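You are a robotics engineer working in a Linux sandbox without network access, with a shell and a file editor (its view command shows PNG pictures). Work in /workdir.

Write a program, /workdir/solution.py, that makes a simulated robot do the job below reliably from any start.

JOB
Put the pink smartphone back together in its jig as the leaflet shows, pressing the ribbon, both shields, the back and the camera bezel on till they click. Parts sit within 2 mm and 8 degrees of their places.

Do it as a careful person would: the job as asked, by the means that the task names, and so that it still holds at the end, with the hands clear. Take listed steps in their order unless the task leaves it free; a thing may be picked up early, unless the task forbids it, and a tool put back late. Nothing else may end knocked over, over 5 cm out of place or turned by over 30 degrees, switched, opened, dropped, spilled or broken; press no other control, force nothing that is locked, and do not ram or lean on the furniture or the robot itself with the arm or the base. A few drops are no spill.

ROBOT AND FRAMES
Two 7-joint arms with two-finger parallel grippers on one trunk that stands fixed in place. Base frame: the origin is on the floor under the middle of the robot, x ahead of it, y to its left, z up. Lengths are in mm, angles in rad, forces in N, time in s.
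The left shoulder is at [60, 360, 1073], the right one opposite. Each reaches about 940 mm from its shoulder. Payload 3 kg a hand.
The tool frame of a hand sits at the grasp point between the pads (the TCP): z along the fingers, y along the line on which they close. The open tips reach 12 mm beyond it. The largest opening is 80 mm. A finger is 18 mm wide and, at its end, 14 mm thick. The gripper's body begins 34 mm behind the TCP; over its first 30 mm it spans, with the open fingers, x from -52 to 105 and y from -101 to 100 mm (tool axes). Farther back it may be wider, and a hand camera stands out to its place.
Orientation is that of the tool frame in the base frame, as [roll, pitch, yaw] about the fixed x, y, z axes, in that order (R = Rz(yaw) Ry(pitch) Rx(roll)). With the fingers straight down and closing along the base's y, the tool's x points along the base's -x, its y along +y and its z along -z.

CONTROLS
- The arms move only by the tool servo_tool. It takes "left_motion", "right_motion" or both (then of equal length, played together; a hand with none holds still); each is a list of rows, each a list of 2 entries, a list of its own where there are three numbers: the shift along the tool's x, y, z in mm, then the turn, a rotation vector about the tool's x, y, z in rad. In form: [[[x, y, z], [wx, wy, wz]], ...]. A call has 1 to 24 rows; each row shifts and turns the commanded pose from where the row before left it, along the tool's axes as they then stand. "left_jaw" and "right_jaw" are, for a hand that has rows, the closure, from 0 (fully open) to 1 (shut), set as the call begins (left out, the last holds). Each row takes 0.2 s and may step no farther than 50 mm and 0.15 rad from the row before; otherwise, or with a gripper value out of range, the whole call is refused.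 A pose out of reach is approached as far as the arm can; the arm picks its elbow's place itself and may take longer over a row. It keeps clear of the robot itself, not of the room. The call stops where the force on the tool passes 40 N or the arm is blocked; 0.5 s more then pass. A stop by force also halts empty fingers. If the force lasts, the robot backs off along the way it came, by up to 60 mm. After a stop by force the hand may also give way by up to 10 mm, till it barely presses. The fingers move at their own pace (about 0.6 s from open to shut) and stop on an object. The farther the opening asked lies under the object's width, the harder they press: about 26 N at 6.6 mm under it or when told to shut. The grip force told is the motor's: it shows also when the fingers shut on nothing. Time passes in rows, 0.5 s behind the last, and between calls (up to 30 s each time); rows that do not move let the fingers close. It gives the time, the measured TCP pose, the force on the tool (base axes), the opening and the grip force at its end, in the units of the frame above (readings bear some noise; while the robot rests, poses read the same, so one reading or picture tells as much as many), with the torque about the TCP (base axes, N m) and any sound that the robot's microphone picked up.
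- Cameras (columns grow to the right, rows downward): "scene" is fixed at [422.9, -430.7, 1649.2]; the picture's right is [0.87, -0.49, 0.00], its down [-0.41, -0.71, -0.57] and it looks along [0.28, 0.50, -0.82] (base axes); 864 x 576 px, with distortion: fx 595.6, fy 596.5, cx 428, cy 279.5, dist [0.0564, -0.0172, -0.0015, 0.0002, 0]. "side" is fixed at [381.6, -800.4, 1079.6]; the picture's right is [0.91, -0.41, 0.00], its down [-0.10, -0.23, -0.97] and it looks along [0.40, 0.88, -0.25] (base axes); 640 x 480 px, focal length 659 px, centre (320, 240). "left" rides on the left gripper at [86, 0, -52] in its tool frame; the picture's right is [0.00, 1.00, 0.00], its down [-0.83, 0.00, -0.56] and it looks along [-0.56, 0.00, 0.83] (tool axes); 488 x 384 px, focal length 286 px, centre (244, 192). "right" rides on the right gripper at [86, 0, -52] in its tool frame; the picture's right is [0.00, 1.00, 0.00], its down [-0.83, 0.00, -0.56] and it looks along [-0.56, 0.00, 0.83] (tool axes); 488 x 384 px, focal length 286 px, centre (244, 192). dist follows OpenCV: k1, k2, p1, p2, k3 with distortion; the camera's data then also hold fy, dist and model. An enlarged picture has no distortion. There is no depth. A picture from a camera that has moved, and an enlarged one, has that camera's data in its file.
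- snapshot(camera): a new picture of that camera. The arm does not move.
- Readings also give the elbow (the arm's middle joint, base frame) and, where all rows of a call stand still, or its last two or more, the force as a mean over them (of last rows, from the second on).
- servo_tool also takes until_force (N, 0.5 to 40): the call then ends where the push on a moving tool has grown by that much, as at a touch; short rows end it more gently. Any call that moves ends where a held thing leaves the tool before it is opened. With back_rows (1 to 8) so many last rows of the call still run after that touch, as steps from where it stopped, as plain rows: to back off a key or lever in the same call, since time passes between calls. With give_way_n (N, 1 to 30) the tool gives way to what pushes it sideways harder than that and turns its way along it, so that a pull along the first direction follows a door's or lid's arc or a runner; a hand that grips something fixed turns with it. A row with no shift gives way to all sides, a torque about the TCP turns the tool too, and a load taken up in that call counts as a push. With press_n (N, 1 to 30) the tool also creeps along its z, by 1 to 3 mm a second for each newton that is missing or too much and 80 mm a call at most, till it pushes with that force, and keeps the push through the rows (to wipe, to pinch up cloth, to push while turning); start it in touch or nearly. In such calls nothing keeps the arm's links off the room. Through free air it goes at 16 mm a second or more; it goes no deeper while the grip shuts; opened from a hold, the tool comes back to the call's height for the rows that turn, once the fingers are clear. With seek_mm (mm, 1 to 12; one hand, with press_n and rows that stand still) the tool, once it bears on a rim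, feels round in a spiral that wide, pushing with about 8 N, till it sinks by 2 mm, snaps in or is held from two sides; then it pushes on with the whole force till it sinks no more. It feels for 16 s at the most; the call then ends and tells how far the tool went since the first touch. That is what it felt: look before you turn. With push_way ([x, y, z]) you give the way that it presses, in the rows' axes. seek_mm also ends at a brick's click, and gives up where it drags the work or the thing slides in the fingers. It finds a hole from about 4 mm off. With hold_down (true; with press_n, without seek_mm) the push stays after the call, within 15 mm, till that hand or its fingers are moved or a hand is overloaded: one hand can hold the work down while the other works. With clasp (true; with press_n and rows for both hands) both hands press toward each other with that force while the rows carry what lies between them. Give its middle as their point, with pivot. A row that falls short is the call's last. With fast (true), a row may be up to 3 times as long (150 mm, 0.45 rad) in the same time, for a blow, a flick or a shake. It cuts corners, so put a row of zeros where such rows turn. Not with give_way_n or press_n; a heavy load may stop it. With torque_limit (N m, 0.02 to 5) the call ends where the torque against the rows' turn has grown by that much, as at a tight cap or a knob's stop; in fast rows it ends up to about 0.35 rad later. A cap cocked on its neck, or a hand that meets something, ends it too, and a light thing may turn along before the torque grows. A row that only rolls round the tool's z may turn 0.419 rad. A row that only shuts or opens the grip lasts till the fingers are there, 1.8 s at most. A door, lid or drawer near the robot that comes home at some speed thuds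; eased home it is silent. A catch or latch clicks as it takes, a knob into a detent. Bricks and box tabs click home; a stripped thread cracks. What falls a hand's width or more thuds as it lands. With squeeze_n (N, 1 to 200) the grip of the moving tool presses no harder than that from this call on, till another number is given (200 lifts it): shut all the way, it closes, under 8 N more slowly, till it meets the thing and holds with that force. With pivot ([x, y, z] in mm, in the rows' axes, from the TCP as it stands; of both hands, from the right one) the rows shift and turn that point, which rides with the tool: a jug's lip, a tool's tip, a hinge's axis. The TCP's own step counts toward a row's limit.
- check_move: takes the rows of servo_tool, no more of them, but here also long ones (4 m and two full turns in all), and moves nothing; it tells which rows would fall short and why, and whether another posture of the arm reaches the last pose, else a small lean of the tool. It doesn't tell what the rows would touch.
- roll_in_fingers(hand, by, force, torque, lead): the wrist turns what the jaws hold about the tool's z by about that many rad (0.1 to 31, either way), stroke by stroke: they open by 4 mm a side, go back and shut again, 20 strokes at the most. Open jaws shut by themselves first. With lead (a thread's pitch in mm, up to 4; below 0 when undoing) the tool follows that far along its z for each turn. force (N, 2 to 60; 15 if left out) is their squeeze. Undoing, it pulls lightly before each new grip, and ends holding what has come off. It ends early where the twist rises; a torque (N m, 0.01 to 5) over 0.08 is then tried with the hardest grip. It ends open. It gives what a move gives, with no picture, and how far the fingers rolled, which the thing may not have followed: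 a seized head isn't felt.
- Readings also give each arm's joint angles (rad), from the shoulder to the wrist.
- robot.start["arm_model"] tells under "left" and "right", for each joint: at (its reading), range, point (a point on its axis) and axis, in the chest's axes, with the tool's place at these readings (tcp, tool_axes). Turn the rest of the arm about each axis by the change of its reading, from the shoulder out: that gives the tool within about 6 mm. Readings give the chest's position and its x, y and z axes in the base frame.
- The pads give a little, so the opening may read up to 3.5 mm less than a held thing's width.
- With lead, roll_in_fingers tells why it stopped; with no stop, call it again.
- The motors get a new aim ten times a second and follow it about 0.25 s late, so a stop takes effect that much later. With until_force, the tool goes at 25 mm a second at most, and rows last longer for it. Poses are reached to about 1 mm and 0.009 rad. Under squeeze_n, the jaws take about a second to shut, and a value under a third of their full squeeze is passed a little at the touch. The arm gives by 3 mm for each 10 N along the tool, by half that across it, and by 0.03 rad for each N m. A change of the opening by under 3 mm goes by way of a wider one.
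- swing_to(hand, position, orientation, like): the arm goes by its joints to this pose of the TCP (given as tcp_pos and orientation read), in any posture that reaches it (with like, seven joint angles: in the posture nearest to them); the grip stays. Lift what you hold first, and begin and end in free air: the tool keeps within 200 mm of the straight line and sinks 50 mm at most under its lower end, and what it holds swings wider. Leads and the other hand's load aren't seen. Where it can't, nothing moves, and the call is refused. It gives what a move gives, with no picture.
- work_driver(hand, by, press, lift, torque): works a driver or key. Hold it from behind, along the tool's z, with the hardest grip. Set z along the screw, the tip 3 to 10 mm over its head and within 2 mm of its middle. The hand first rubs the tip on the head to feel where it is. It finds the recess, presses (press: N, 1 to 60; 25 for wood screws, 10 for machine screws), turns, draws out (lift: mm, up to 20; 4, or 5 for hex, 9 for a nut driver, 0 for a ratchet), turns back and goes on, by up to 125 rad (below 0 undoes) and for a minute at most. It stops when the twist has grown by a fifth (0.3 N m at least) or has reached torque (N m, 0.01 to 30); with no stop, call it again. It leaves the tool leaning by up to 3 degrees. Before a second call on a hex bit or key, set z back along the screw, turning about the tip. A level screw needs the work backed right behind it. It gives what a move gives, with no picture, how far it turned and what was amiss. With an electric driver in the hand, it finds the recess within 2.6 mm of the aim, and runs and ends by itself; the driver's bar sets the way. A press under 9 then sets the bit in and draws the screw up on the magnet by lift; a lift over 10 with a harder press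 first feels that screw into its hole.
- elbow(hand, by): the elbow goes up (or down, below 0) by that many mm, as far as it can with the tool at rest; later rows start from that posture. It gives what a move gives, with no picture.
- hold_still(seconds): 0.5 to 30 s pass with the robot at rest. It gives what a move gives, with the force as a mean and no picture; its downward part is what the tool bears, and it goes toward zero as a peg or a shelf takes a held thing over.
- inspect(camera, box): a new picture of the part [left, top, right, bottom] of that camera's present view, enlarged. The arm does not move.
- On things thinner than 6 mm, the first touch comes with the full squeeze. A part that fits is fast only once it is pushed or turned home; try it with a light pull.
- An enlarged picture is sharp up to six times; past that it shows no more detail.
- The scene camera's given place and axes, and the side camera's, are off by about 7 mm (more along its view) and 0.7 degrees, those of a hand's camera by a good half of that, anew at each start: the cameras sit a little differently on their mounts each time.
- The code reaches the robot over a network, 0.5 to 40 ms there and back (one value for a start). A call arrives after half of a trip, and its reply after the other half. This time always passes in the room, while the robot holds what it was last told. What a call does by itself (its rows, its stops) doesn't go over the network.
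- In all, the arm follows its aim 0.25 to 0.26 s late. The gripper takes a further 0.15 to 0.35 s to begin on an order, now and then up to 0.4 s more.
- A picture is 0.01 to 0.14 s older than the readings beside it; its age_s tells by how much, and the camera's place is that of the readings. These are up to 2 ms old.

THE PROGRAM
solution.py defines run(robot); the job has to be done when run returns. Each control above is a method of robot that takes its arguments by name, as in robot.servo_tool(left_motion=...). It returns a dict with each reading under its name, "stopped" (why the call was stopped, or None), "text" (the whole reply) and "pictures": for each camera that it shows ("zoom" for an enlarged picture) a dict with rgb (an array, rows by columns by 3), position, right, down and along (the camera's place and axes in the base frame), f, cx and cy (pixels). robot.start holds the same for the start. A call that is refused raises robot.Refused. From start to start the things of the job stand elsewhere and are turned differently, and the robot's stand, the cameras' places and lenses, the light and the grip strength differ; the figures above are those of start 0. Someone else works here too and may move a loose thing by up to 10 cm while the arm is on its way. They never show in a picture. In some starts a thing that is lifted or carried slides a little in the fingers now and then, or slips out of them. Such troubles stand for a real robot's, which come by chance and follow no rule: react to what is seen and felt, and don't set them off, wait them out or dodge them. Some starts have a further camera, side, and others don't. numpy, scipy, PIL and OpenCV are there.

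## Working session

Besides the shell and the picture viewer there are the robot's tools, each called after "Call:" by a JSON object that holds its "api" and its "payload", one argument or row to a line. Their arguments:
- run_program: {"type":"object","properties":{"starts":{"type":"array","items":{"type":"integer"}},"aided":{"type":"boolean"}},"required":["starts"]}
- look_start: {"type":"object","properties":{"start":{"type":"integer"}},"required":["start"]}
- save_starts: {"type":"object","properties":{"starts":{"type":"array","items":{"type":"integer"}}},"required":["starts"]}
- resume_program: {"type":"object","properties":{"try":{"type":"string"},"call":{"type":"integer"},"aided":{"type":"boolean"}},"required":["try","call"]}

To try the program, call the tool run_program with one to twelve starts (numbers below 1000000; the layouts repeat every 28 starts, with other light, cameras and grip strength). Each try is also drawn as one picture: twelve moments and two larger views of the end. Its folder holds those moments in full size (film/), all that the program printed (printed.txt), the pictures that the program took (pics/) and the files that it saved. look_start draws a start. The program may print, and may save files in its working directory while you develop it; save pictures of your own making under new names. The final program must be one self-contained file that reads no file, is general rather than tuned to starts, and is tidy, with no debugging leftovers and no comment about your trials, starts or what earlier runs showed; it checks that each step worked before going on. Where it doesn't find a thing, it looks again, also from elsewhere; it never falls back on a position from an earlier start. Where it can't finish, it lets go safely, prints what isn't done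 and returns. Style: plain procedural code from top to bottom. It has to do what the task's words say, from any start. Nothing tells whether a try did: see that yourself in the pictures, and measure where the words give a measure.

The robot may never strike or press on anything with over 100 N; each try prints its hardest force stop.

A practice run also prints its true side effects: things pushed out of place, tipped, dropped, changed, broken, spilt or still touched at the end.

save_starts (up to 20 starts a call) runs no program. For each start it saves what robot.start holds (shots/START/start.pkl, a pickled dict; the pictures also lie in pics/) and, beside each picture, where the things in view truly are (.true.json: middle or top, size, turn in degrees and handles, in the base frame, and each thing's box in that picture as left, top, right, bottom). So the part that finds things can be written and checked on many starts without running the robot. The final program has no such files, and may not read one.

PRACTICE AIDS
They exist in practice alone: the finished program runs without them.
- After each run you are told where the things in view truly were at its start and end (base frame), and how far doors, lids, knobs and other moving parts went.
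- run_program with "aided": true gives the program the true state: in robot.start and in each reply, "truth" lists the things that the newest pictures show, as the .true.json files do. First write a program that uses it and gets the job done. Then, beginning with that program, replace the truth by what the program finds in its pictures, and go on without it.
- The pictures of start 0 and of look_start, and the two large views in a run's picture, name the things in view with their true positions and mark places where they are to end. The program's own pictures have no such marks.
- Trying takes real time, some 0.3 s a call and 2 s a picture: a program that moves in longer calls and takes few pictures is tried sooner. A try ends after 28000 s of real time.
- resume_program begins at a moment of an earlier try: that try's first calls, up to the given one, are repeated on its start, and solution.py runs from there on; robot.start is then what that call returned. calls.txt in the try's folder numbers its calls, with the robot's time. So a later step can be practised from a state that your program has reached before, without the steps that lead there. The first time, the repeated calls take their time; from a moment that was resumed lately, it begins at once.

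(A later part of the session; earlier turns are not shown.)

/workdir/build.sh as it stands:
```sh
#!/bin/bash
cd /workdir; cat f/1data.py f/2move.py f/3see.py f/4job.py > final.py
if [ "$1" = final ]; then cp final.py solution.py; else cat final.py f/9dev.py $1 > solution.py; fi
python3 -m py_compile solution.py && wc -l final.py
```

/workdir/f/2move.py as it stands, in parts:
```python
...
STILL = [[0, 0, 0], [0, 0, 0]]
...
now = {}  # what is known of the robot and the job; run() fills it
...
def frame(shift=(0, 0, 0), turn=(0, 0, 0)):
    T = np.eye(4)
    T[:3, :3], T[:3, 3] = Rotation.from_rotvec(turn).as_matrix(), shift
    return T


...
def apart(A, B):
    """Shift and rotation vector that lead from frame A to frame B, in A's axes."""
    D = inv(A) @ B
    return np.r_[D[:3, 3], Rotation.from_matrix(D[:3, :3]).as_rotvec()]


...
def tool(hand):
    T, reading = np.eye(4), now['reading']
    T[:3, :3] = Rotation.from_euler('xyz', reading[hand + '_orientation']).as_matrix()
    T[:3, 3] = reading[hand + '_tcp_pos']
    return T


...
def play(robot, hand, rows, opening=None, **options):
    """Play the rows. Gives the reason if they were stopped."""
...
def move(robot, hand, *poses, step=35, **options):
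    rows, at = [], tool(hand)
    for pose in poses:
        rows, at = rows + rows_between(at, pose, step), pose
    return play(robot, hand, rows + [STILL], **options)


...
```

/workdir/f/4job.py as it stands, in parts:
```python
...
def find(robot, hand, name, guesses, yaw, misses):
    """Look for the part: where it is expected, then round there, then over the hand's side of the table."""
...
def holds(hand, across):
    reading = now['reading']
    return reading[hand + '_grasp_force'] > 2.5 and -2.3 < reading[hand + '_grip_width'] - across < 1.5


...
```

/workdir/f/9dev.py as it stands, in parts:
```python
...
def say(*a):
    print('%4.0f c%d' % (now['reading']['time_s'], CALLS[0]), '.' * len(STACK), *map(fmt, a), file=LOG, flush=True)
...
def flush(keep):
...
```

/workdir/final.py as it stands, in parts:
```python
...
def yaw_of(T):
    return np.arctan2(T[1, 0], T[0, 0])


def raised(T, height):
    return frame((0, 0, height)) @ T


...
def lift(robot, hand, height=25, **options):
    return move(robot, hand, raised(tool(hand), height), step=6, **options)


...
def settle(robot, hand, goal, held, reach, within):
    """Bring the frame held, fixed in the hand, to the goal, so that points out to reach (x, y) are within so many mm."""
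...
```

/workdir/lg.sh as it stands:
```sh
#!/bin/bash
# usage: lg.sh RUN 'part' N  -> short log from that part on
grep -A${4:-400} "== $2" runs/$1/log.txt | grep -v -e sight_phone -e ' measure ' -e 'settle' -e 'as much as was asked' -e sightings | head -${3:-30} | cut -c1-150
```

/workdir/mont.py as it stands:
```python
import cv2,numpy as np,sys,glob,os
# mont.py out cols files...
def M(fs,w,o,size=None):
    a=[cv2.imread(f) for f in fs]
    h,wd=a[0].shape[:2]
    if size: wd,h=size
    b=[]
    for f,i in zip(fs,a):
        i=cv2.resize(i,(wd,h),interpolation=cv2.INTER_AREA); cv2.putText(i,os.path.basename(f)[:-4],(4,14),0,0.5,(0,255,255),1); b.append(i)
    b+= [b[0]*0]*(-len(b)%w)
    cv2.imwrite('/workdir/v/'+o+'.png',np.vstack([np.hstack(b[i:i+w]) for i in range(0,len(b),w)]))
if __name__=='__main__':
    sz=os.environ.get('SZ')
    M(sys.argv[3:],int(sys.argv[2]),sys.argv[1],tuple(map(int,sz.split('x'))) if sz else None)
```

View /workdir/runs/072_start131/ab.png

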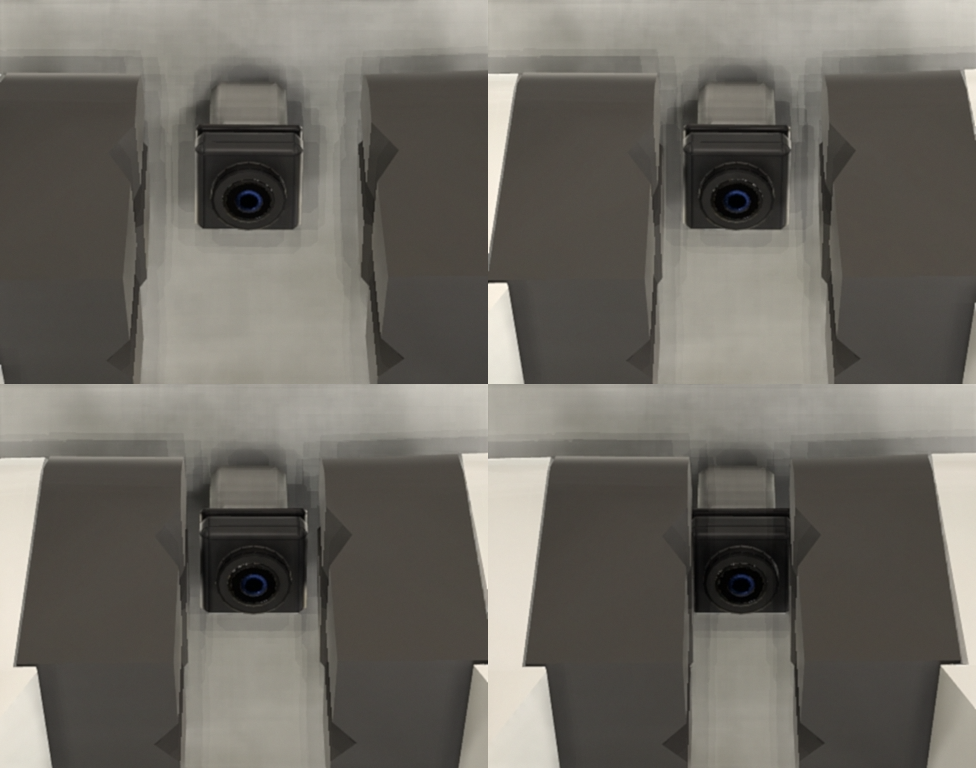

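```bash
cd /workdir && cat f/1data.py f/2move.py > solution.py && cat >> solution.py <<'E'

def run(robot):
    now.update(reading=robot.start,snaps=0,pops=0); h='left'; P=tool(h); rng=np.random.default_rng(1); R={}
    rd=lambda k: now['reading'][h+'_'+k]
    V={'cur':[(4.5,6)],'stage':[(11,6),(4.5,6)],'pos5.5':[(5.5,200)],'stagepos':[(11,200),(5.7,200)],'sq3':[(4.5,3)],'shut6':[(0,6)]}
    for i in range(14):
        for k,v in V.items():
            move(robot,h,P@frame((0,rng.uniform(-.4,.4),rng.uniform(-.2,.3)),(0,0,rng.uniform(-.02,.02))),opening=21.6)
            t=now['reading']['time_s']
            for w,s in v: st=play(robot,h,[STILL]*(9 if w<8 else 1),opening=w,squeeze_n=s)
            t=now['reading']['time_s']-t; g=[rd('grasp_force')]; w=rd('grip_width')
            for _ in range(2): play(robot,h,[STILL]); g.append(rd('grasp_force'))
            R.setdefault(k,[]).append((t,w,*g))
            if st or w<6.2: print('LOST',i,k,st,w,g); break
            play(robot,h,[STILL]*2,opening=21.6)
        else: continue
        break
    for k,r in R.items():
        A=np.array(r); print(k,'t %.1f w %.1f-%.1f'%(A[:,0].mean(),A[:,1].min(),A[:,1].max()),' '.join('%d/%d/%d'%tuple(x[2:]) for x in r))
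E
```

```text
(no output)
```

Call:
{"api": "resume_program", "payload": {
  "try": "070_start131",
  "call": 181
}}

```text
start 131: the program ran to its end; ended at 824 s after 394 calls; force stops 0; side effects: pr jig was pushed out of place; pr selfie is still touched; picture: runs/073_start131/film.png
truly, at the start (base frame, mm): blue logic board middle [835.0, 370.0, 754.0], turned -113.0 degrees; green socket board middle [810.0, 312.0, 754.0], turned -113.0 degrees; loudspeaker module middle [789.0, 262.0, 755.0], turned -113.0 degrees; large silver camera middle [781.0, 400.0, 756.0], turned -113.0 degrees; gold wide camera middle [758.0, 347.0, 756.0], turned -113.0 degrees; small black camera middle [735.0, 294.0, 755.0], turned -113.0 degrees; red earpiece middle [729.0, 422.0, 755.0], turned -113.0 degrees; coin motor middle [706.0, 369.0, 755.0], turned -113.0 degrees; silver flat battery middle [808.0, -74.0, 755.0], turned -93.0 degrees; orange ribbon strip middle [790.0, -149.0, 753.0], turned -93.0 degrees; steel upper shield middle [715.0, -68.0, 755.0], turned -93.0 degrees; black lower shield middle [669.0, -129.0, 755.0], turned -93.0 degrees; pink back shell middle [751.0, -231.0, 756.0], turned -93.0 degrees; camera bezel middle [683.0, 316.0, 754.0], turned -113.0 degrees; white sorting board middle [758.0, 347.0, 746.0], turned -113.0 degrees; teal sorting board middle [746.0, -148.0, 748.0], turned -93.0 degrees
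truly, at the end (base frame, mm): blue logic board middle [677.0, 72.0, 758.0], turned -90.0 degrees; green socket board middle [810.0, 311.0, 754.0], turned -113.0 degrees; loudspeaker module middle [789.0, 262.0, 755.0], turned -113.0 degrees; large silver camera middle [696.0, 101.0, 760.0], turned -90.0 degrees; gold wide camera middle [681.0, 101.0, 760.0], turned -90.0 degrees; small black camera middle [734.0, 294.0, 755.0], turned -113.0 degrees; red earpiece middle [700.0, 79.0, 759.0], turned -90.0 degrees; silver flat battery middle [808.0, -74.0, 755.0], turned -93.0 degrees; orange ribbon strip middle [790.0, -149.0, 753.0], turned -93.0 degrees; steel upper shield middle [715.0, -68.0, 755.0], turned -93.0 degrees; black lower shield middle [669.0, -129.0, 755.0], turned -93.0 degrees; pink back shell middle [751.0, -231.0, 756.0], turned -93.0 degrees; camera bezel middle [683.0, 315.0, 754.0], turned -113.0 degrees; white sorting board middle [758.0, 346.0, 746.0], turned -113.0 degrees; pink phone chassis middle [639.0, 80.0, 757.0], turned -90.0 degrees; aluminium phone jig middle [639.0, 80.0, 749.0], turned -90.0 degrees
LOST 12 stage stopped in row 3 (left hand): the held thing left the tool; the commanded pose is now the measured one 7.1 [20.9, 21.1, 21.3]
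cur t 3.8 w 6.7-7.8 18/18/18 6/6/6 14/14/14 31/31/31 27/27/26 33/32/32 31/30/31 29/29/28 17/18/18 29/28/29 6/6/6 29/29/30 5/5/4
stage t 4.5 w 6.8-7.8 19/19/20 16/16/16 28/28/29 14/15/14 29/29/29 13/13/13 13/13/13 13/14/14 5/5/5 14/14/13 31/31/31 21/21/21 20/21/21
pos5.5 t 2.8 w 6.6-7.6 32/33/32 31/31/31 7/7/7 32/33/33 7/6/7 30/30/29 32/31/31 30/30/30 9/8/8 31/31/31 7/7/7 6/6/6
stagepos t 3.7 w 7.1-7.8 6/6/6 7/7/6 9/9/9 7/7/8 9/9/9 6/6/6 7/6/7 7/7/7 10/10/10 6/7/6 7/8/7 7/7/8
sq3 t 4.1 w 6.7-7.8 29/29/29 5/5/5 4/4/5 32/32/32 4/4/4 4/5/4 31/30/31 4/5/4 31/32/32 33/32/32 30/30/30 33/32/32
shut6 t 3.9 w 6.7-7.6 14/14/15 30/30/30 8/8/8 15/15/15 9/8/8 30/30/30 29/28/29 29/29/29 28/28/28 28/28/28 29/30/29 18/18/18
```

```bash
cd /workdir && cat > f/xi.py <<'E'

RNG = np.random.default_rng(3); TESTED = set()
_grasp = grasp
def grasp(robot, hand, name, T, grip, across):
    if across < 15 and name not in TESTED:
        TESTED.add(name); P = T @ grip; R = {}; rd = lambda k: now['reading'][hand + '_' + k]
        move(robot, hand, raised(P, 2), step=5, until_force=3); settle(robot, hand, P, np.eye(4), (0, 0), .6)
        for i in range(8):
            for pre, under in ((3, 2.3), (2, 2.0), (3, 3.0)):
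                move(robot, hand, P @ frame((0, RNG.uniform(-.3, .3), 0)), opening=across + 8, squeeze_n=200)
                play(robot, hand, [STILL], opening=across + pre)
                st = play(robot, hand, [STILL] * 5, opening=across - under)
                R.setdefault((pre, under), []).append('%d%s' % (rd('grasp_force'), '' if holds(hand, across) and not st else '!%.1f' % rd('grip_width')))
                play(robot, hand, [STILL], opening=across + 8)
        say('CLOSE', name, across, ' | '.join(' '.join(r) for r in R.values()))
        lift(robot, hand, 22)
        T, grip, across = find(robot, hand, name, [T], yaw_of(T), 0)
    return _grasp(robot, hand, name, T, grip, across)
_fit = fit
class Done(BaseException): pass
def fit(robot, hand, name, guesses):
    if name == 'lower shield': raise Done()
    return _fit(robot, hand, name, guesses)
_run2 = run
def run(robot):
    try: _run2(robot)
    except Done: flush(0)
E
./build.sh f/xi.py
```

```text
1070 final.py
```

Call:
{"api": "run_program", "payload": {
  "starts": [131,105]
}}

```text
start 131: the program ran to its end; ended at 1634 s after 1255 calls; force stops 0; side effects: pr jig was pushed out of place; picture: runs/074_start131/film.png
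truly, at the start (base frame, mm): blue logic board middle [835.0, 370.0, 754.0], turned -113.0 degrees; green socket board middle [810.0, 312.0, 754.0], turned -113.0 degrees; loudspeaker module middle [789.0, 262.0, 755.0], turned -113.0 degrees; large silver camera middle [781.0, 400.0, 756.0], turned -113.0 degrees; gold wide camera middle [758.0, 347.0, 756.0], turned -113.0 degrees; small black camera middle [735.0, 294.0, 755.0], turned -113.0 degrees; red earpiece middle [729.0, 422.0, 755.0], turned -113.0 degrees; coin motor middle [706.0, 369.0, 755.0], turned -113.0 degrees; silver flat battery middle [808.0, -74.0, 755.0], turned -93.0 degrees; orange ribbon strip middle [790.0, -149.0, 753.0], turned -93.0 degrees; steel upper shield middle [715.0, -68.0, 755.0], turned -93.0 degrees; black lower shield middle [669.0, -129.0, 755.0], turned -93.0 degrees; pink back shell middle [751.0, -231.0, 756.0], turned -93.0 degrees; camera bezel middle [683.0, 316.0, 754.0], turned -113.0 degrees; white sorting board middle [758.0, 347.0, 746.0], turned -113.0 degrees; teal sorting board middle [746.0, -148.0, 748.0], turned -93.0 degrees
truly, at the end (base frame, mm): blue logic board middle [679.0, 72.0, 758.0], turned -90.0 degrees; green socket board middle [585.0, 82.0, 758.0], turned -90.0 degrees; loudspeaker module middle [586.0, 60.0, 759.0], turned -90.0 degrees; large silver camera middle [699.0, 101.0, 760.0], turned -91.0 degrees; gold wide camera middle [683.0, 101.0, 760.0], turned -89.0 degrees; small black camera middle [701.0, 60.0, 759.0], turned -90.0 degrees; red earpiece middle [702.0, 79.0, 759.0], turned -91.0 degrees; coin motor middle [585.0, 103.0, 759.0], turned -79.0 degrees; silver flat battery middle [630.0, 80.0, 759.0], turned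 -90.0 degrees; orange ribbon strip middle [629.0, 80.0, 761.0], turned -91.0 degrees; steel upper shield middle [715.0, -68.0, 755.0], turned -93.0 degrees; black lower shield middle [669.0, -129.0, 755.0], turned -93.0 degrees; pink back shell middle [751.0, -231.0, 756.0], turned -93.0 degrees; camera bezel middle [684.0, 316.0, 754.0], turned -113.0 degrees; pink phone chassis middle [641.0, 80.0, 757.0], turned -90.0 degrees; aluminium phone jig middle [641.0, 80.0, 749.0], turned -90.0 degrees

start 105: the program ran to its end; ended at 1692 s after 1277 calls; force stops 0; side effects: none; picture: runs/074_start105/film.png
truly, at the start (base frame, mm): blue logic board middle [796.0, 315.0, 754.0], turned -100.0 degrees; green socket board middle [784.0, 252.0, 754.0], turned -100.0 degrees; loudspeaker module middle [774.0, 199.0, 755.0], turned -100.0 degrees; large silver camera middle [736.0, 332.0, 756.0], turned -100.0 degrees; gold wide camera middle [725.0, 275.0, 756.0], turned -100.0 degrees; small black camera middle [715.0, 218.0, 755.0], turned -100.0 degrees; red earpiece middle [681.0, 343.0, 755.0], turned -100.0 degrees; coin motor middle [670.0, 285.0, 755.0], turned -100.0 degrees; silver flat battery middle [741.0, -202.0, 755.0], turned -86.0 degrees; orange ribbon strip middle [733.0, -279.0, 753.0], turned -86.0 degrees; steel upper shield middle [647.0, -209.0, 755.0], turned -86.0 degrees; black lower shield middle [610.0, -276.0, 755.0], turned -86.0 degrees; pink back shell middle [705.0, -365.0, 756.0], turned -86.0 degrees; camera bezel middle [660.0, 228.0, 754.0], turned -100.0 degrees; teal sorting board middle [689.0, -284.0, 748.0], turned -86.0 degrees; white sorting board middle [725.0, 275.0, 746.0], turned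 -100.0 degrees
truly, at the end (base frame, mm): blue logic board middle [803.0, 20.0, 758.0], turned -91.0 degrees; green socket board middle [710.0, 31.0, 758.0], turned -91.0 degrees; loudspeaker module middle [710.0, 9.0, 759.0], turned -91.0 degrees; large silver camera middle [823.0, 48.0, 760.0], turned -91.0 degrees; gold wide camera middle [808.0, 49.0, 760.0], turned -91.0 degrees; small black camera middle [826.0, 8.0, 759.0], turned -91.0 degrees; red earpiece middle [826.0, 27.0, 759.0], turned -91.0 degrees; coin motor middle [710.0, 52.0, 759.0], turned -94.0 degrees; silver flat battery middle [754.0, 28.0, 759.0], turned -91.0 degrees; orange ribbon strip middle [732.0, -280.0, 751.0], turned 94.0 degrees; steel upper shield middle [647.0, -208.0, 755.0], turned -86.0 degrees; black lower shield middle [610.0, -275.0, 755.0], turned -86.0 degrees; pink back shell middle [705.0, -364.0, 756.0], turned -86.0 degrees; camera bezel middle [660.0, 229.0, 754.0], turned -101.0 degrees; teal sorting board middle [689.0, -283.0, 748.0], turned -86.0 degrees; white sorting board middle [726.0, 276.0, 746.0], turned -101.0 degrees
Not done: the ribbon is not to be found; the ribbon is not fitted; the lower shield is not fitted; the upper shield is not fitted; the back is not fitted; the bezel is not fitted
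calls 1277 pics 142 gold c:find silver:find earpie:find black :find loudsp:find coin m:find ribbon:stopped in row 5 (right h ribbon:find unwind
```

```bash
cd /workdir && ls -d runs/07[3-9]*; grep -h CLOSE $(ls -d runs/07[4-9]*/log.txt) | cut -c11-200
```

```text
runs/073_start131
runs/074_start105
runs/074_start131
. CLOSE gold camera 10 7 7 8 8 8 7 7 7 | 20 7 8 7 7 6 9 6 | 10 11 12 13 13 13 10 10
. CLOSE silver camera 12 10 8 7 8 14 9 7 7 | 7 10 9 13 13 9 9 14 | 13 12 12 13 10 13 13 13
. CLOSE earpiece 7 6 9 9 9 9 9 7 10 | 5 6 6 6 5 6 5 6 | 12 12 10 11 10 13 12 13
. CLOSE black camera 8 8 27 7 7 7 28 8 8 | 26 5 25 25 6 6 26 26 | 13 13 13 13 13 13 13 13
. CLOSE loudspeaker 14 9 8 7 7 7 8 8 7 | 9 9 9 6 9 6 9 6 | 12 13 12 10 12 13 13 10
 . CLOSE coin motor 10 6 9 8 6 9 21 8 5 | 19 19 21 6 4 6 6 6 | 9 9 8 9 10 8 9 9
 . CLOSE ribbon 10 20 9 9 0!7.2 0!7.2 0!7.1 0!8.5 0!7.3 | 6 9 6 0!8.1 0!8.1 0!8.1 0!7.6 0!8.4 | 9 21 13 0!7.1 0!7.1 0!7.1 0!6.6 0!7.3
. CLOSE gold camera 10 8 8 8 8 7 8 8 8 | 22 5 4 4 5 4 5 4 | 9 10 10 10 10 8 10 10
. CLOSE silver camera 12 8 8 8 10 8 8 8 8 | 4 4 5 4 4 4 4 4 | 8 10 10 10 10 8 10 10
. CLOSE earpiece 7 6 8 8 8 8 8 8 9 | 5 6 6 6 6 7 6 6 | 8 12 7 12 11 12 12 8
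. CLOSE black camera 8 9 10 8 8 7 8 8 6 | 29 6 9 9 33 30 31 6 | 9 10 11 9 10 9 31 11
. CLOSE loudspeaker 14 7 8 8 8 8 8 9 8 | 7 4 5 4 5 4 4 4 | 11 10 9 10 10 10 10 10
 . CLOSE coin motor 10 7 4 23 7 7 8 8 25 | 4 4 6 5 4 5 25 7 | 9 6 10 8 7 9 8 10
 . CLOSE ribbon 10 8 6 8 8 23 6 8 8 | 23 7 4 5 8 8 5 4 | 23 11 8 11 11 12 10 10
```

```bash
cd /workdir && grep -A14 "== ribbon" runs/074_start105/log.txt | cut -c1-190; grep -A9 "== ribbon" runs/066_start105/log.txt | cut -c1-150; grep -h -A7 "== ribbon" runs/070*/log.txt | grep -e examine -e settle | cut -c10-100 | paste - - | cut -c1-150; SZ=488x384 python3 mont.py a 3 $(ls runs/074_start105/*ribbon*.jpg|head -3) $(ls runs/070_start128/*ribbon*.jpg|head -3)
```

```text
1421 c1106  == ribbon
1428 c1108 ... recognise n112 (<732.7 -278.7 753.1 y4.1> 1.00) None
1430 c1111 ... measure n113 (<732.7 -278.4 753.0 y4.0> 0.99)
1430 c1111 .. examine (<732.6 -278.4 752.9 y4.0> 10 1.00)
1433 c1113 . settle 1 [-0.48 -0.37 0.09 | 0.2 0.0 0.2] 
1483 c1152 . !  stopped in row 5 (right hand): the held thing left the tool; the commanded pose is now the <735.4 -278.2 765.9 y4.2 t14.8> w 7.20 F (-0.60 0.00 0.00) 
1555 c1209 . CLOSE ribbon 10 20 9 9 0!7.2 0!7.2 0!7.1 0!8.5 0!7.3 | 6 9 6 0!8.1 0!8.1 0!8.1 0!7.6 0!8.4 | 9 21 13 0!7.1 0!7.1 0!7.1 0!6.6 0!7.3
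1559 c1212 ... recognise n114 (<694.5 -365.2 752.8 y-2.8> 0.17) None
1559 c1212 .. examine None
1562 c1214 .. survey 732.62 -278.36
1562 c1214 .. sightings ribbon <732.0 -331.4 752.8 y4.4> <770.4 -358.1 752.8 y92.2> <673.1 -335.9 752.8 y4.4> <739.9 -391.7 752.8 y4.4>
1562 c1214 .. sightings ribbon <604.6 -274.2 752.8 y92.2> <831.7 -594.1 752.8 y0.0> <785.7 -594.1 752.8 y0.0> <646.3 -592.4 752.8 y0.0> <770.5 -359.8 752.8 y92.2>
1567 c1216 ... recognise n116 (<696.0 -336.4 752.8 y4.1> 0.37) None
1567 c1216 .. examine None
1569 c1218 ... recognise n117 (<732.7 -284.6 752.8 y5.3> 0.34) None
 475 c347  == ribbon
 480 c349 ... recognise n107 (<732.5 -278.7 752.8 y4.3> 1.00) None
 483 c352 ... measure n108 (<732.6 -278.6 752.7 y4.2 t0.6> 1.00)
 483 c352 .. examine (<732.5 -278.6 752.5 y4.2> 10 1.00)
 489 c358 .. settle 5 [0.06 0.57 -0.02 | 0.0 0.0 0.3] 
 499 c362 . grasp False w 20.00 0.20 1.00
 501 c364 ... recognise n109 (<691.1 -371.9 746.5 y5.3> 0.21) None
 501 c364 .. examine None
 505 c366 .. survey 732.46 -278.58
 505 c366 .. sightings ribbon <732.7 -333.7 752.5 y4.4> <769.8 -360.4 752.5 y92.2> <673.8 -338.3 752.5 y4.4> <740.7 -392.3 752.5 y8.8>
 .. examine (<847.9 -207.0 752.9 y-2.8> 10 1.00)	 .. settle 3 [-0.39 -0.01 -0.30 | 0.1 -0.2 0.4] 
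 .. examine (<821.6 -247.8 752.7 y-8.8 t1.3> 10 1.00)	 .. settle 1 [-0.10 0.57 -0.02 | 0.1 -0.1 0.3] 
 .. examine (<743.8 -85.1 753.2 y9.6> 10 1.00)	 .. settle 4 [-0.44 -0.04 0.43 | 0.1 0.2 -0.1] 
 .. examine (<838.7 -365.5 752.8 y-6.4> 10 1.00)	 .. settle 1 [-0.37 0.18 -0.58 | 0.4 0.1 0.1] 
 .. examine (<811.2 -278.7 752.8 y-22.9> 10 1.00)	 .. settle 3 [0.32 -0.44 0.21 | 0.0 0.1 0.0] 
 .. examine (<834.0 -207.5 753.3 y20.7> 10 1.00)	 .. settle 2 [-0.51 -0.17 -0.02 | 0.0 0.2 0.1] 
 .. examine (<826.2 -335.1 753.0 y30.0> 10 1.00)	 .. settle 0 [0.37 0.42 0.40 | 0.0 -0.2 -0.4] 
 .. examine (<759.1 -166.3 752.6 y-9.9> 10 1.00)	 .. settle 1 [0.30 0.25 0.42 | -0.0 -0.1 0.1] 
 .. examine (<732.4 -278.7 752.9 y4.1> 10 1.00)	 .. settle 3 [-0.14 0.08 0.21 | -0.1 0.1 0.1] 
 .. examine (<816.9 -207.3 753.1 y-17.4> 10 1.00)	 .. settle 6 [0.17 -0.19 -0.49 | -0.1 -0.1 0.2] 
 .. examine (<747.1 -206.4 751.4 y20.0 t1.8> 10 0.99)	
```

View /workdir/v/a.png

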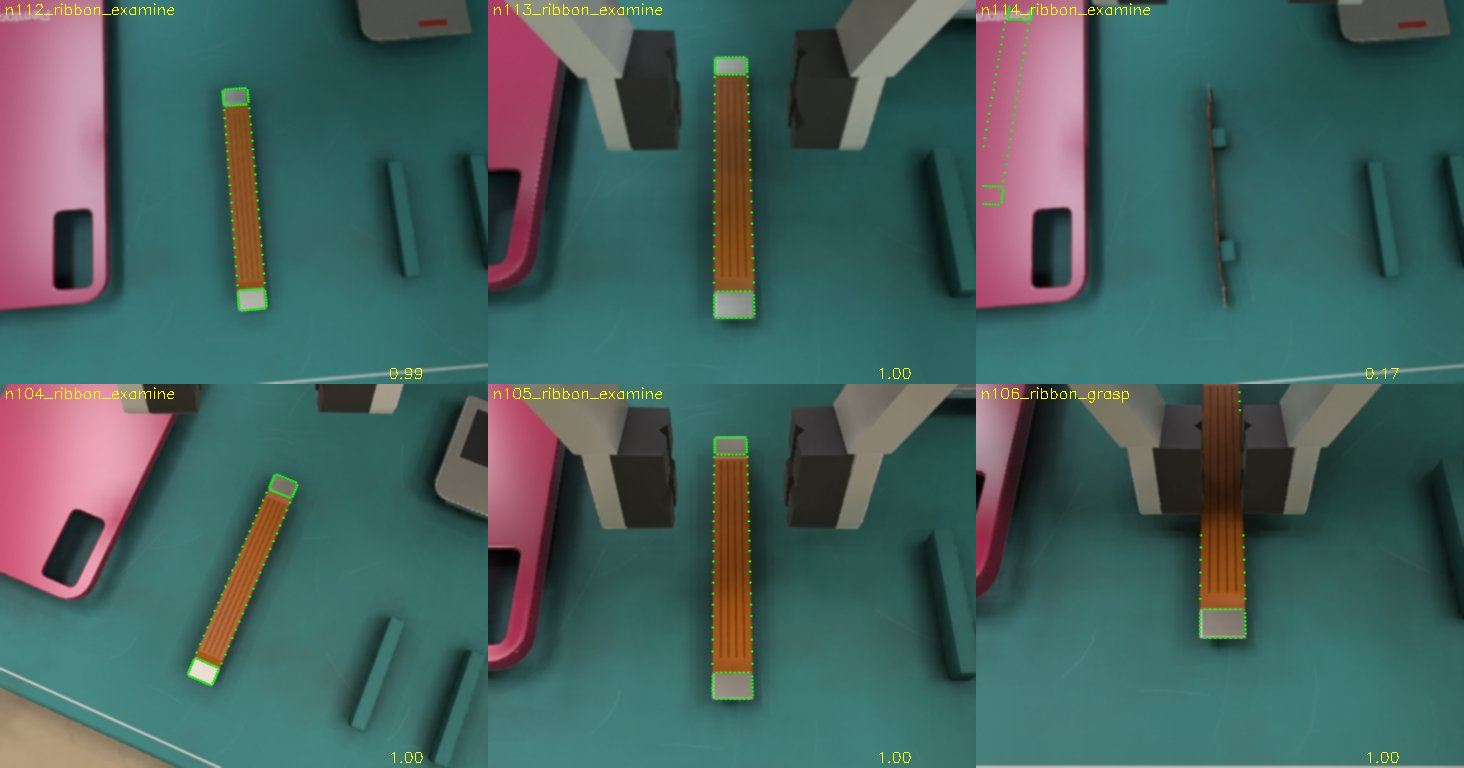

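```bash
cd /workdir && cat f/1data.py f/2move.py > solution.py && cat >> solution.py <<'E'

def run(robot):
    now.update(reading=robot.start,snaps=0,pops=0); h='right'; P=tool(h)@frame((0,-.57,0)); rng=np.random.default_rng(1)
    rd=lambda k: now['reading'][h+'_'+k]
    for dz,staged,n in ((-.9,1,110),(-.9,0,50),(0,1,50),(.5,1,40)):
        g=[]
        for i in range(n):
            move(robot,h,raised(P,dz+rng.uniform(-.3,.3))@frame((0,rng.uniform(-.5,.5),0),(0,0,rng.uniform(-.006,.006))),opening=18,squeeze_n=200)
            if staged: play(robot,h,[STILL],opening=13); st=play(robot,h,[STILL]*5,opening=7)
            else: st=play(robot,h,[STILL]*9,opening=6.5,squeeze_n=6)
            g.append(rd('grasp_force'))
            if g[-1]<2.5: print('LOST',dz,staged,i,st,rd('grip_width'),tool(h)[2,3]-P[2,3],np.round(g[-5:])); return
            play(robot,h,[STILL],opening=18)
        print(dz,staged,n,'ok',np.percentile(g,[0,50,90,100]),(np.array(g)>15).sum())
E
```

```text
(no output)
```

Call:
{"api": "resume_program", "payload": {
  "try": "066_start105",
  "call": 358
}}

```text
start 105: the program ran to its end; ended at 544 s after 43 calls; force stops 0; side effects: pr jig was pushed out of place; pr flex is still touched; picture: runs/075_start105/film.png
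truly, at the start (base frame, mm): blue logic board middle [796.0, 315.0, 754.0], turned -100.0 degrees; green socket board middle [784.0, 252.0, 754.0], turned -100.0 degrees; loudspeaker module middle [774.0, 199.0, 755.0], turned -100.0 degrees; large silver camera middle [736.0, 332.0, 756.0], turned -100.0 degrees; gold wide camera middle [725.0, 275.0, 756.0], turned -100.0 degrees; small black camera middle [715.0, 218.0, 755.0], turned -100.0 degrees; red earpiece middle [681.0, 343.0, 755.0], turned -100.0 degrees; coin motor middle [670.0, 285.0, 755.0], turned -100.0 degrees; silver flat battery middle [741.0, -202.0, 755.0], turned -86.0 degrees; orange ribbon strip middle [733.0, -279.0, 753.0], turned -86.0 degrees; steel upper shield middle [647.0, -209.0, 755.0], turned -86.0 degrees; black lower shield middle [610.0, -276.0, 755.0], turned -86.0 degrees; pink back shell middle [705.0, -365.0, 756.0], turned -86.0 degrees; camera bezel middle [660.0, 228.0, 754.0], turned -100.0 degrees; teal sorting board middle [689.0, -284.0, 748.0], turned -86.0 degrees; white sorting board middle [725.0, 275.0, 746.0], turned -100.0 degrees
truly, at the end (base frame, mm): blue logic board middle [678.0, 22.0, 758.0], turned -90.0 degrees; green socket board middle [585.0, 33.0, 758.0], turned -90.0 degrees; loudspeaker module middle [585.0, 10.0, 759.0], turned -90.0 degrees; large silver camera middle [698.0, 51.0, 760.0], turned -91.0 degrees; gold wide camera middle [683.0, 51.0, 760.0], turned -91.0 degrees; small black camera middle [701.0, 10.0, 759.0], turned -90.0 degrees; red earpiece middle [701.0, 30.0, 759.0], turned -91.0 degrees; coin motor middle [585.0, 54.0, 759.0], turned -90.0 degrees; silver flat battery middle [629.0, 30.0, 759.0], turned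 -90.0 degrees; orange ribbon strip middle [733.0, -277.0, 756.0], turned -121.0 degrees; steel upper shield middle [647.0, -209.0, 755.0], turned -86.0 degrees; black lower shield middle [610.0, -276.0, 755.0], turned -86.0 degrees; pink back shell middle [705.0, -365.0, 756.0], turned -86.0 degrees; camera bezel middle [660.0, 228.0, 754.0], turned -100.0 degrees; teal sorting board middle [689.0, -284.0, 748.0], turned -86.0 degrees; aluminium phone jig middle [641.0, 30.0, 749.0], turned -90.0 degrees
LOST -0.9 1 10 None 7.4 -1.900879590480713 [11.  8. 13. 10.  0.]
```

```bash
cd /workdir && ./lg.sh 070_start133 ribbon 8 | cut -c1-170; cat f/1data.py f/2move.py > solution.py && cat >> solution.py <<'E'

def run(robot):
    now.update(reading=robot.start,snaps=0,pops=0); h='right'; P=tool(h)@frame((0,-.57,0)); rng=np.random.default_rng(1)
    rd=lambda k: now['reading'][h+'_'+k]; ims=[]; g=[]
    def pic(t):
        im=robot.inspect(camera=h,box=[174,235,314,345])['pictures']['zoom']['rgb'][::-1,::-1,::-1].copy(); cv2.putText(im,t,(5,25),0,.8,(0,255,255),2); ims.append(cv2.resize(im,(366,288)))
    for i in range(60):
        move(robot,h,raised(P,-.5+rng.uniform(-.3,.3))@frame((0,rng.uniform(-.5,.5),0),(0,0,rng.uniform(-.006,.006))),opening=18,squeeze_n=200)
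        play(robot,h,[STILL],opening=13); e=apart(P,tool(h)); pic('%d y%.1f z%.1f'%(i,e[1],tool(h)[2,3]-P[2,3])); st=play(robot,h,[STILL]*5,opening=7)
        g.append(rd('grasp_force')); pic('%.1fN w%.1f'%(g[-1],rd('grip_width')))
        if g[-1]<2.5: break
        play(robot,h,[STILL],opening=18)
    print(i,np.round(g)); ims=(ims*8)[-8:]
    cv2.imwrite('ab.png',np.vstack([np.hstack(ims[0::2]),np.hstack(ims[1::2])]))
E
```

```text
 426 c298  == ribbon
 432 c300 ... recognise n093 (<732.4 -278.8 752.9 y4.1> 1.00) None
 433 c303 .. examine (<732.4 -278.7 752.9 y4.1> 10 1.00)
 443 c310 . grasp [-0.19 0.07 0.18 | 0.0 0.2 0.0] w 9.70 3.50 1.00
 445 c311 ... !  stopped in row 8 (right hand): the held thing left the tool; the commanded pose is now the <669.6 -104.1 797.4 y1.5 t14.6> w 8.30 F (
 445 c311 .. travel stopped in row 8 (right hand): the held thing left the tool; the commanded pose is now the measured one <629.8 0.0 797.9 y-0.4 t14
 445 c311 . deliver False
 449 c314 ... recognise n096 (None 0) 
```

Call:
{"api": "resume_program", "payload": {
  "try": "066_start105",
  "call": 358
}}

```text
start 105: the program ran to its end; ended at 750 s after 305 calls; force stops 0; side effects: pr jig was pushed out of place; picture: runs/076_start105/film.png
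truly, at the start (base frame, mm): blue logic board middle [796.0, 315.0, 754.0], turned -100.0 degrees; green socket board middle [784.0, 252.0, 754.0], turned -100.0 degrees; loudspeaker module middle [774.0, 199.0, 755.0], turned -100.0 degrees; large silver camera middle [736.0, 332.0, 756.0], turned -100.0 degrees; gold wide camera middle [725.0, 275.0, 756.0], turned -100.0 degrees; small black camera middle [715.0, 218.0, 755.0], turned -100.0 degrees; red earpiece middle [681.0, 343.0, 755.0], turned -100.0 degrees; coin motor middle [670.0, 285.0, 755.0], turned -100.0 degrees; silver flat battery middle [741.0, -202.0, 755.0], turned -86.0 degrees; orange ribbon strip middle [733.0, -279.0, 753.0], turned -86.0 degrees; steel upper shield middle [647.0, -209.0, 755.0], turned -86.0 degrees; black lower shield middle [610.0, -276.0, 755.0], turned -86.0 degrees; pink back shell middle [705.0, -365.0, 756.0], turned -86.0 degrees; camera bezel middle [660.0, 228.0, 754.0], turned -100.0 degrees; teal sorting board middle [689.0, -284.0, 748.0], turned -86.0 degrees; white sorting board middle [725.0, 275.0, 746.0], turned -100.0 degrees
truly, at the end (base frame, mm): blue logic board middle [678.0, 22.0, 758.0], turned -90.0 degrees; green socket board middle [585.0, 33.0, 758.0], turned -90.0 degrees; loudspeaker module middle [585.0, 10.0, 759.0], turned -90.0 degrees; large silver camera middle [698.0, 51.0, 760.0], turned -91.0 degrees; gold wide camera middle [683.0, 51.0, 760.0], turned -91.0 degrees; small black camera middle [701.0, 10.0, 759.0], turned -90.0 degrees; red earpiece middle [701.0, 30.0, 759.0], turned -91.0 degrees; coin motor middle [585.0, 54.0, 759.0], turned -90.0 degrees; silver flat battery middle [629.0, 30.0, 759.0], turned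 -90.0 degrees; orange ribbon strip middle [732.0, -281.0, 758.0], turned -87.0 degrees; steel upper shield middle [647.0, -209.0, 755.0], turned -86.0 degrees; black lower shield middle [610.0, -276.0, 755.0], turned -86.0 degrees; pink back shell middle [705.0, -365.0, 756.0], turned -86.0 degrees; camera bezel middle [660.0, 228.0, 754.0], turned -100.0 degrees; teal sorting board middle [689.0, -284.0, 748.0], turned -86.0 degrees; aluminium phone jig middle [641.0, 30.0, 749.0], turned -90.0 degrees
50 [13. 13. 13. 13. 13. 10. 11. 21.  9. 13. 10. 11. 13. 13. 13. 14. 11.  9.
 10. 22. 10. 13. 13. 10. 14. 13. 14.  8. 13.  9. 13. 14. 10. 13. 14. 10.
 13.  9. 11. 13. 13. 13. 10. 13. 13. 11. 22. 13. 10. 21.  0.]
```

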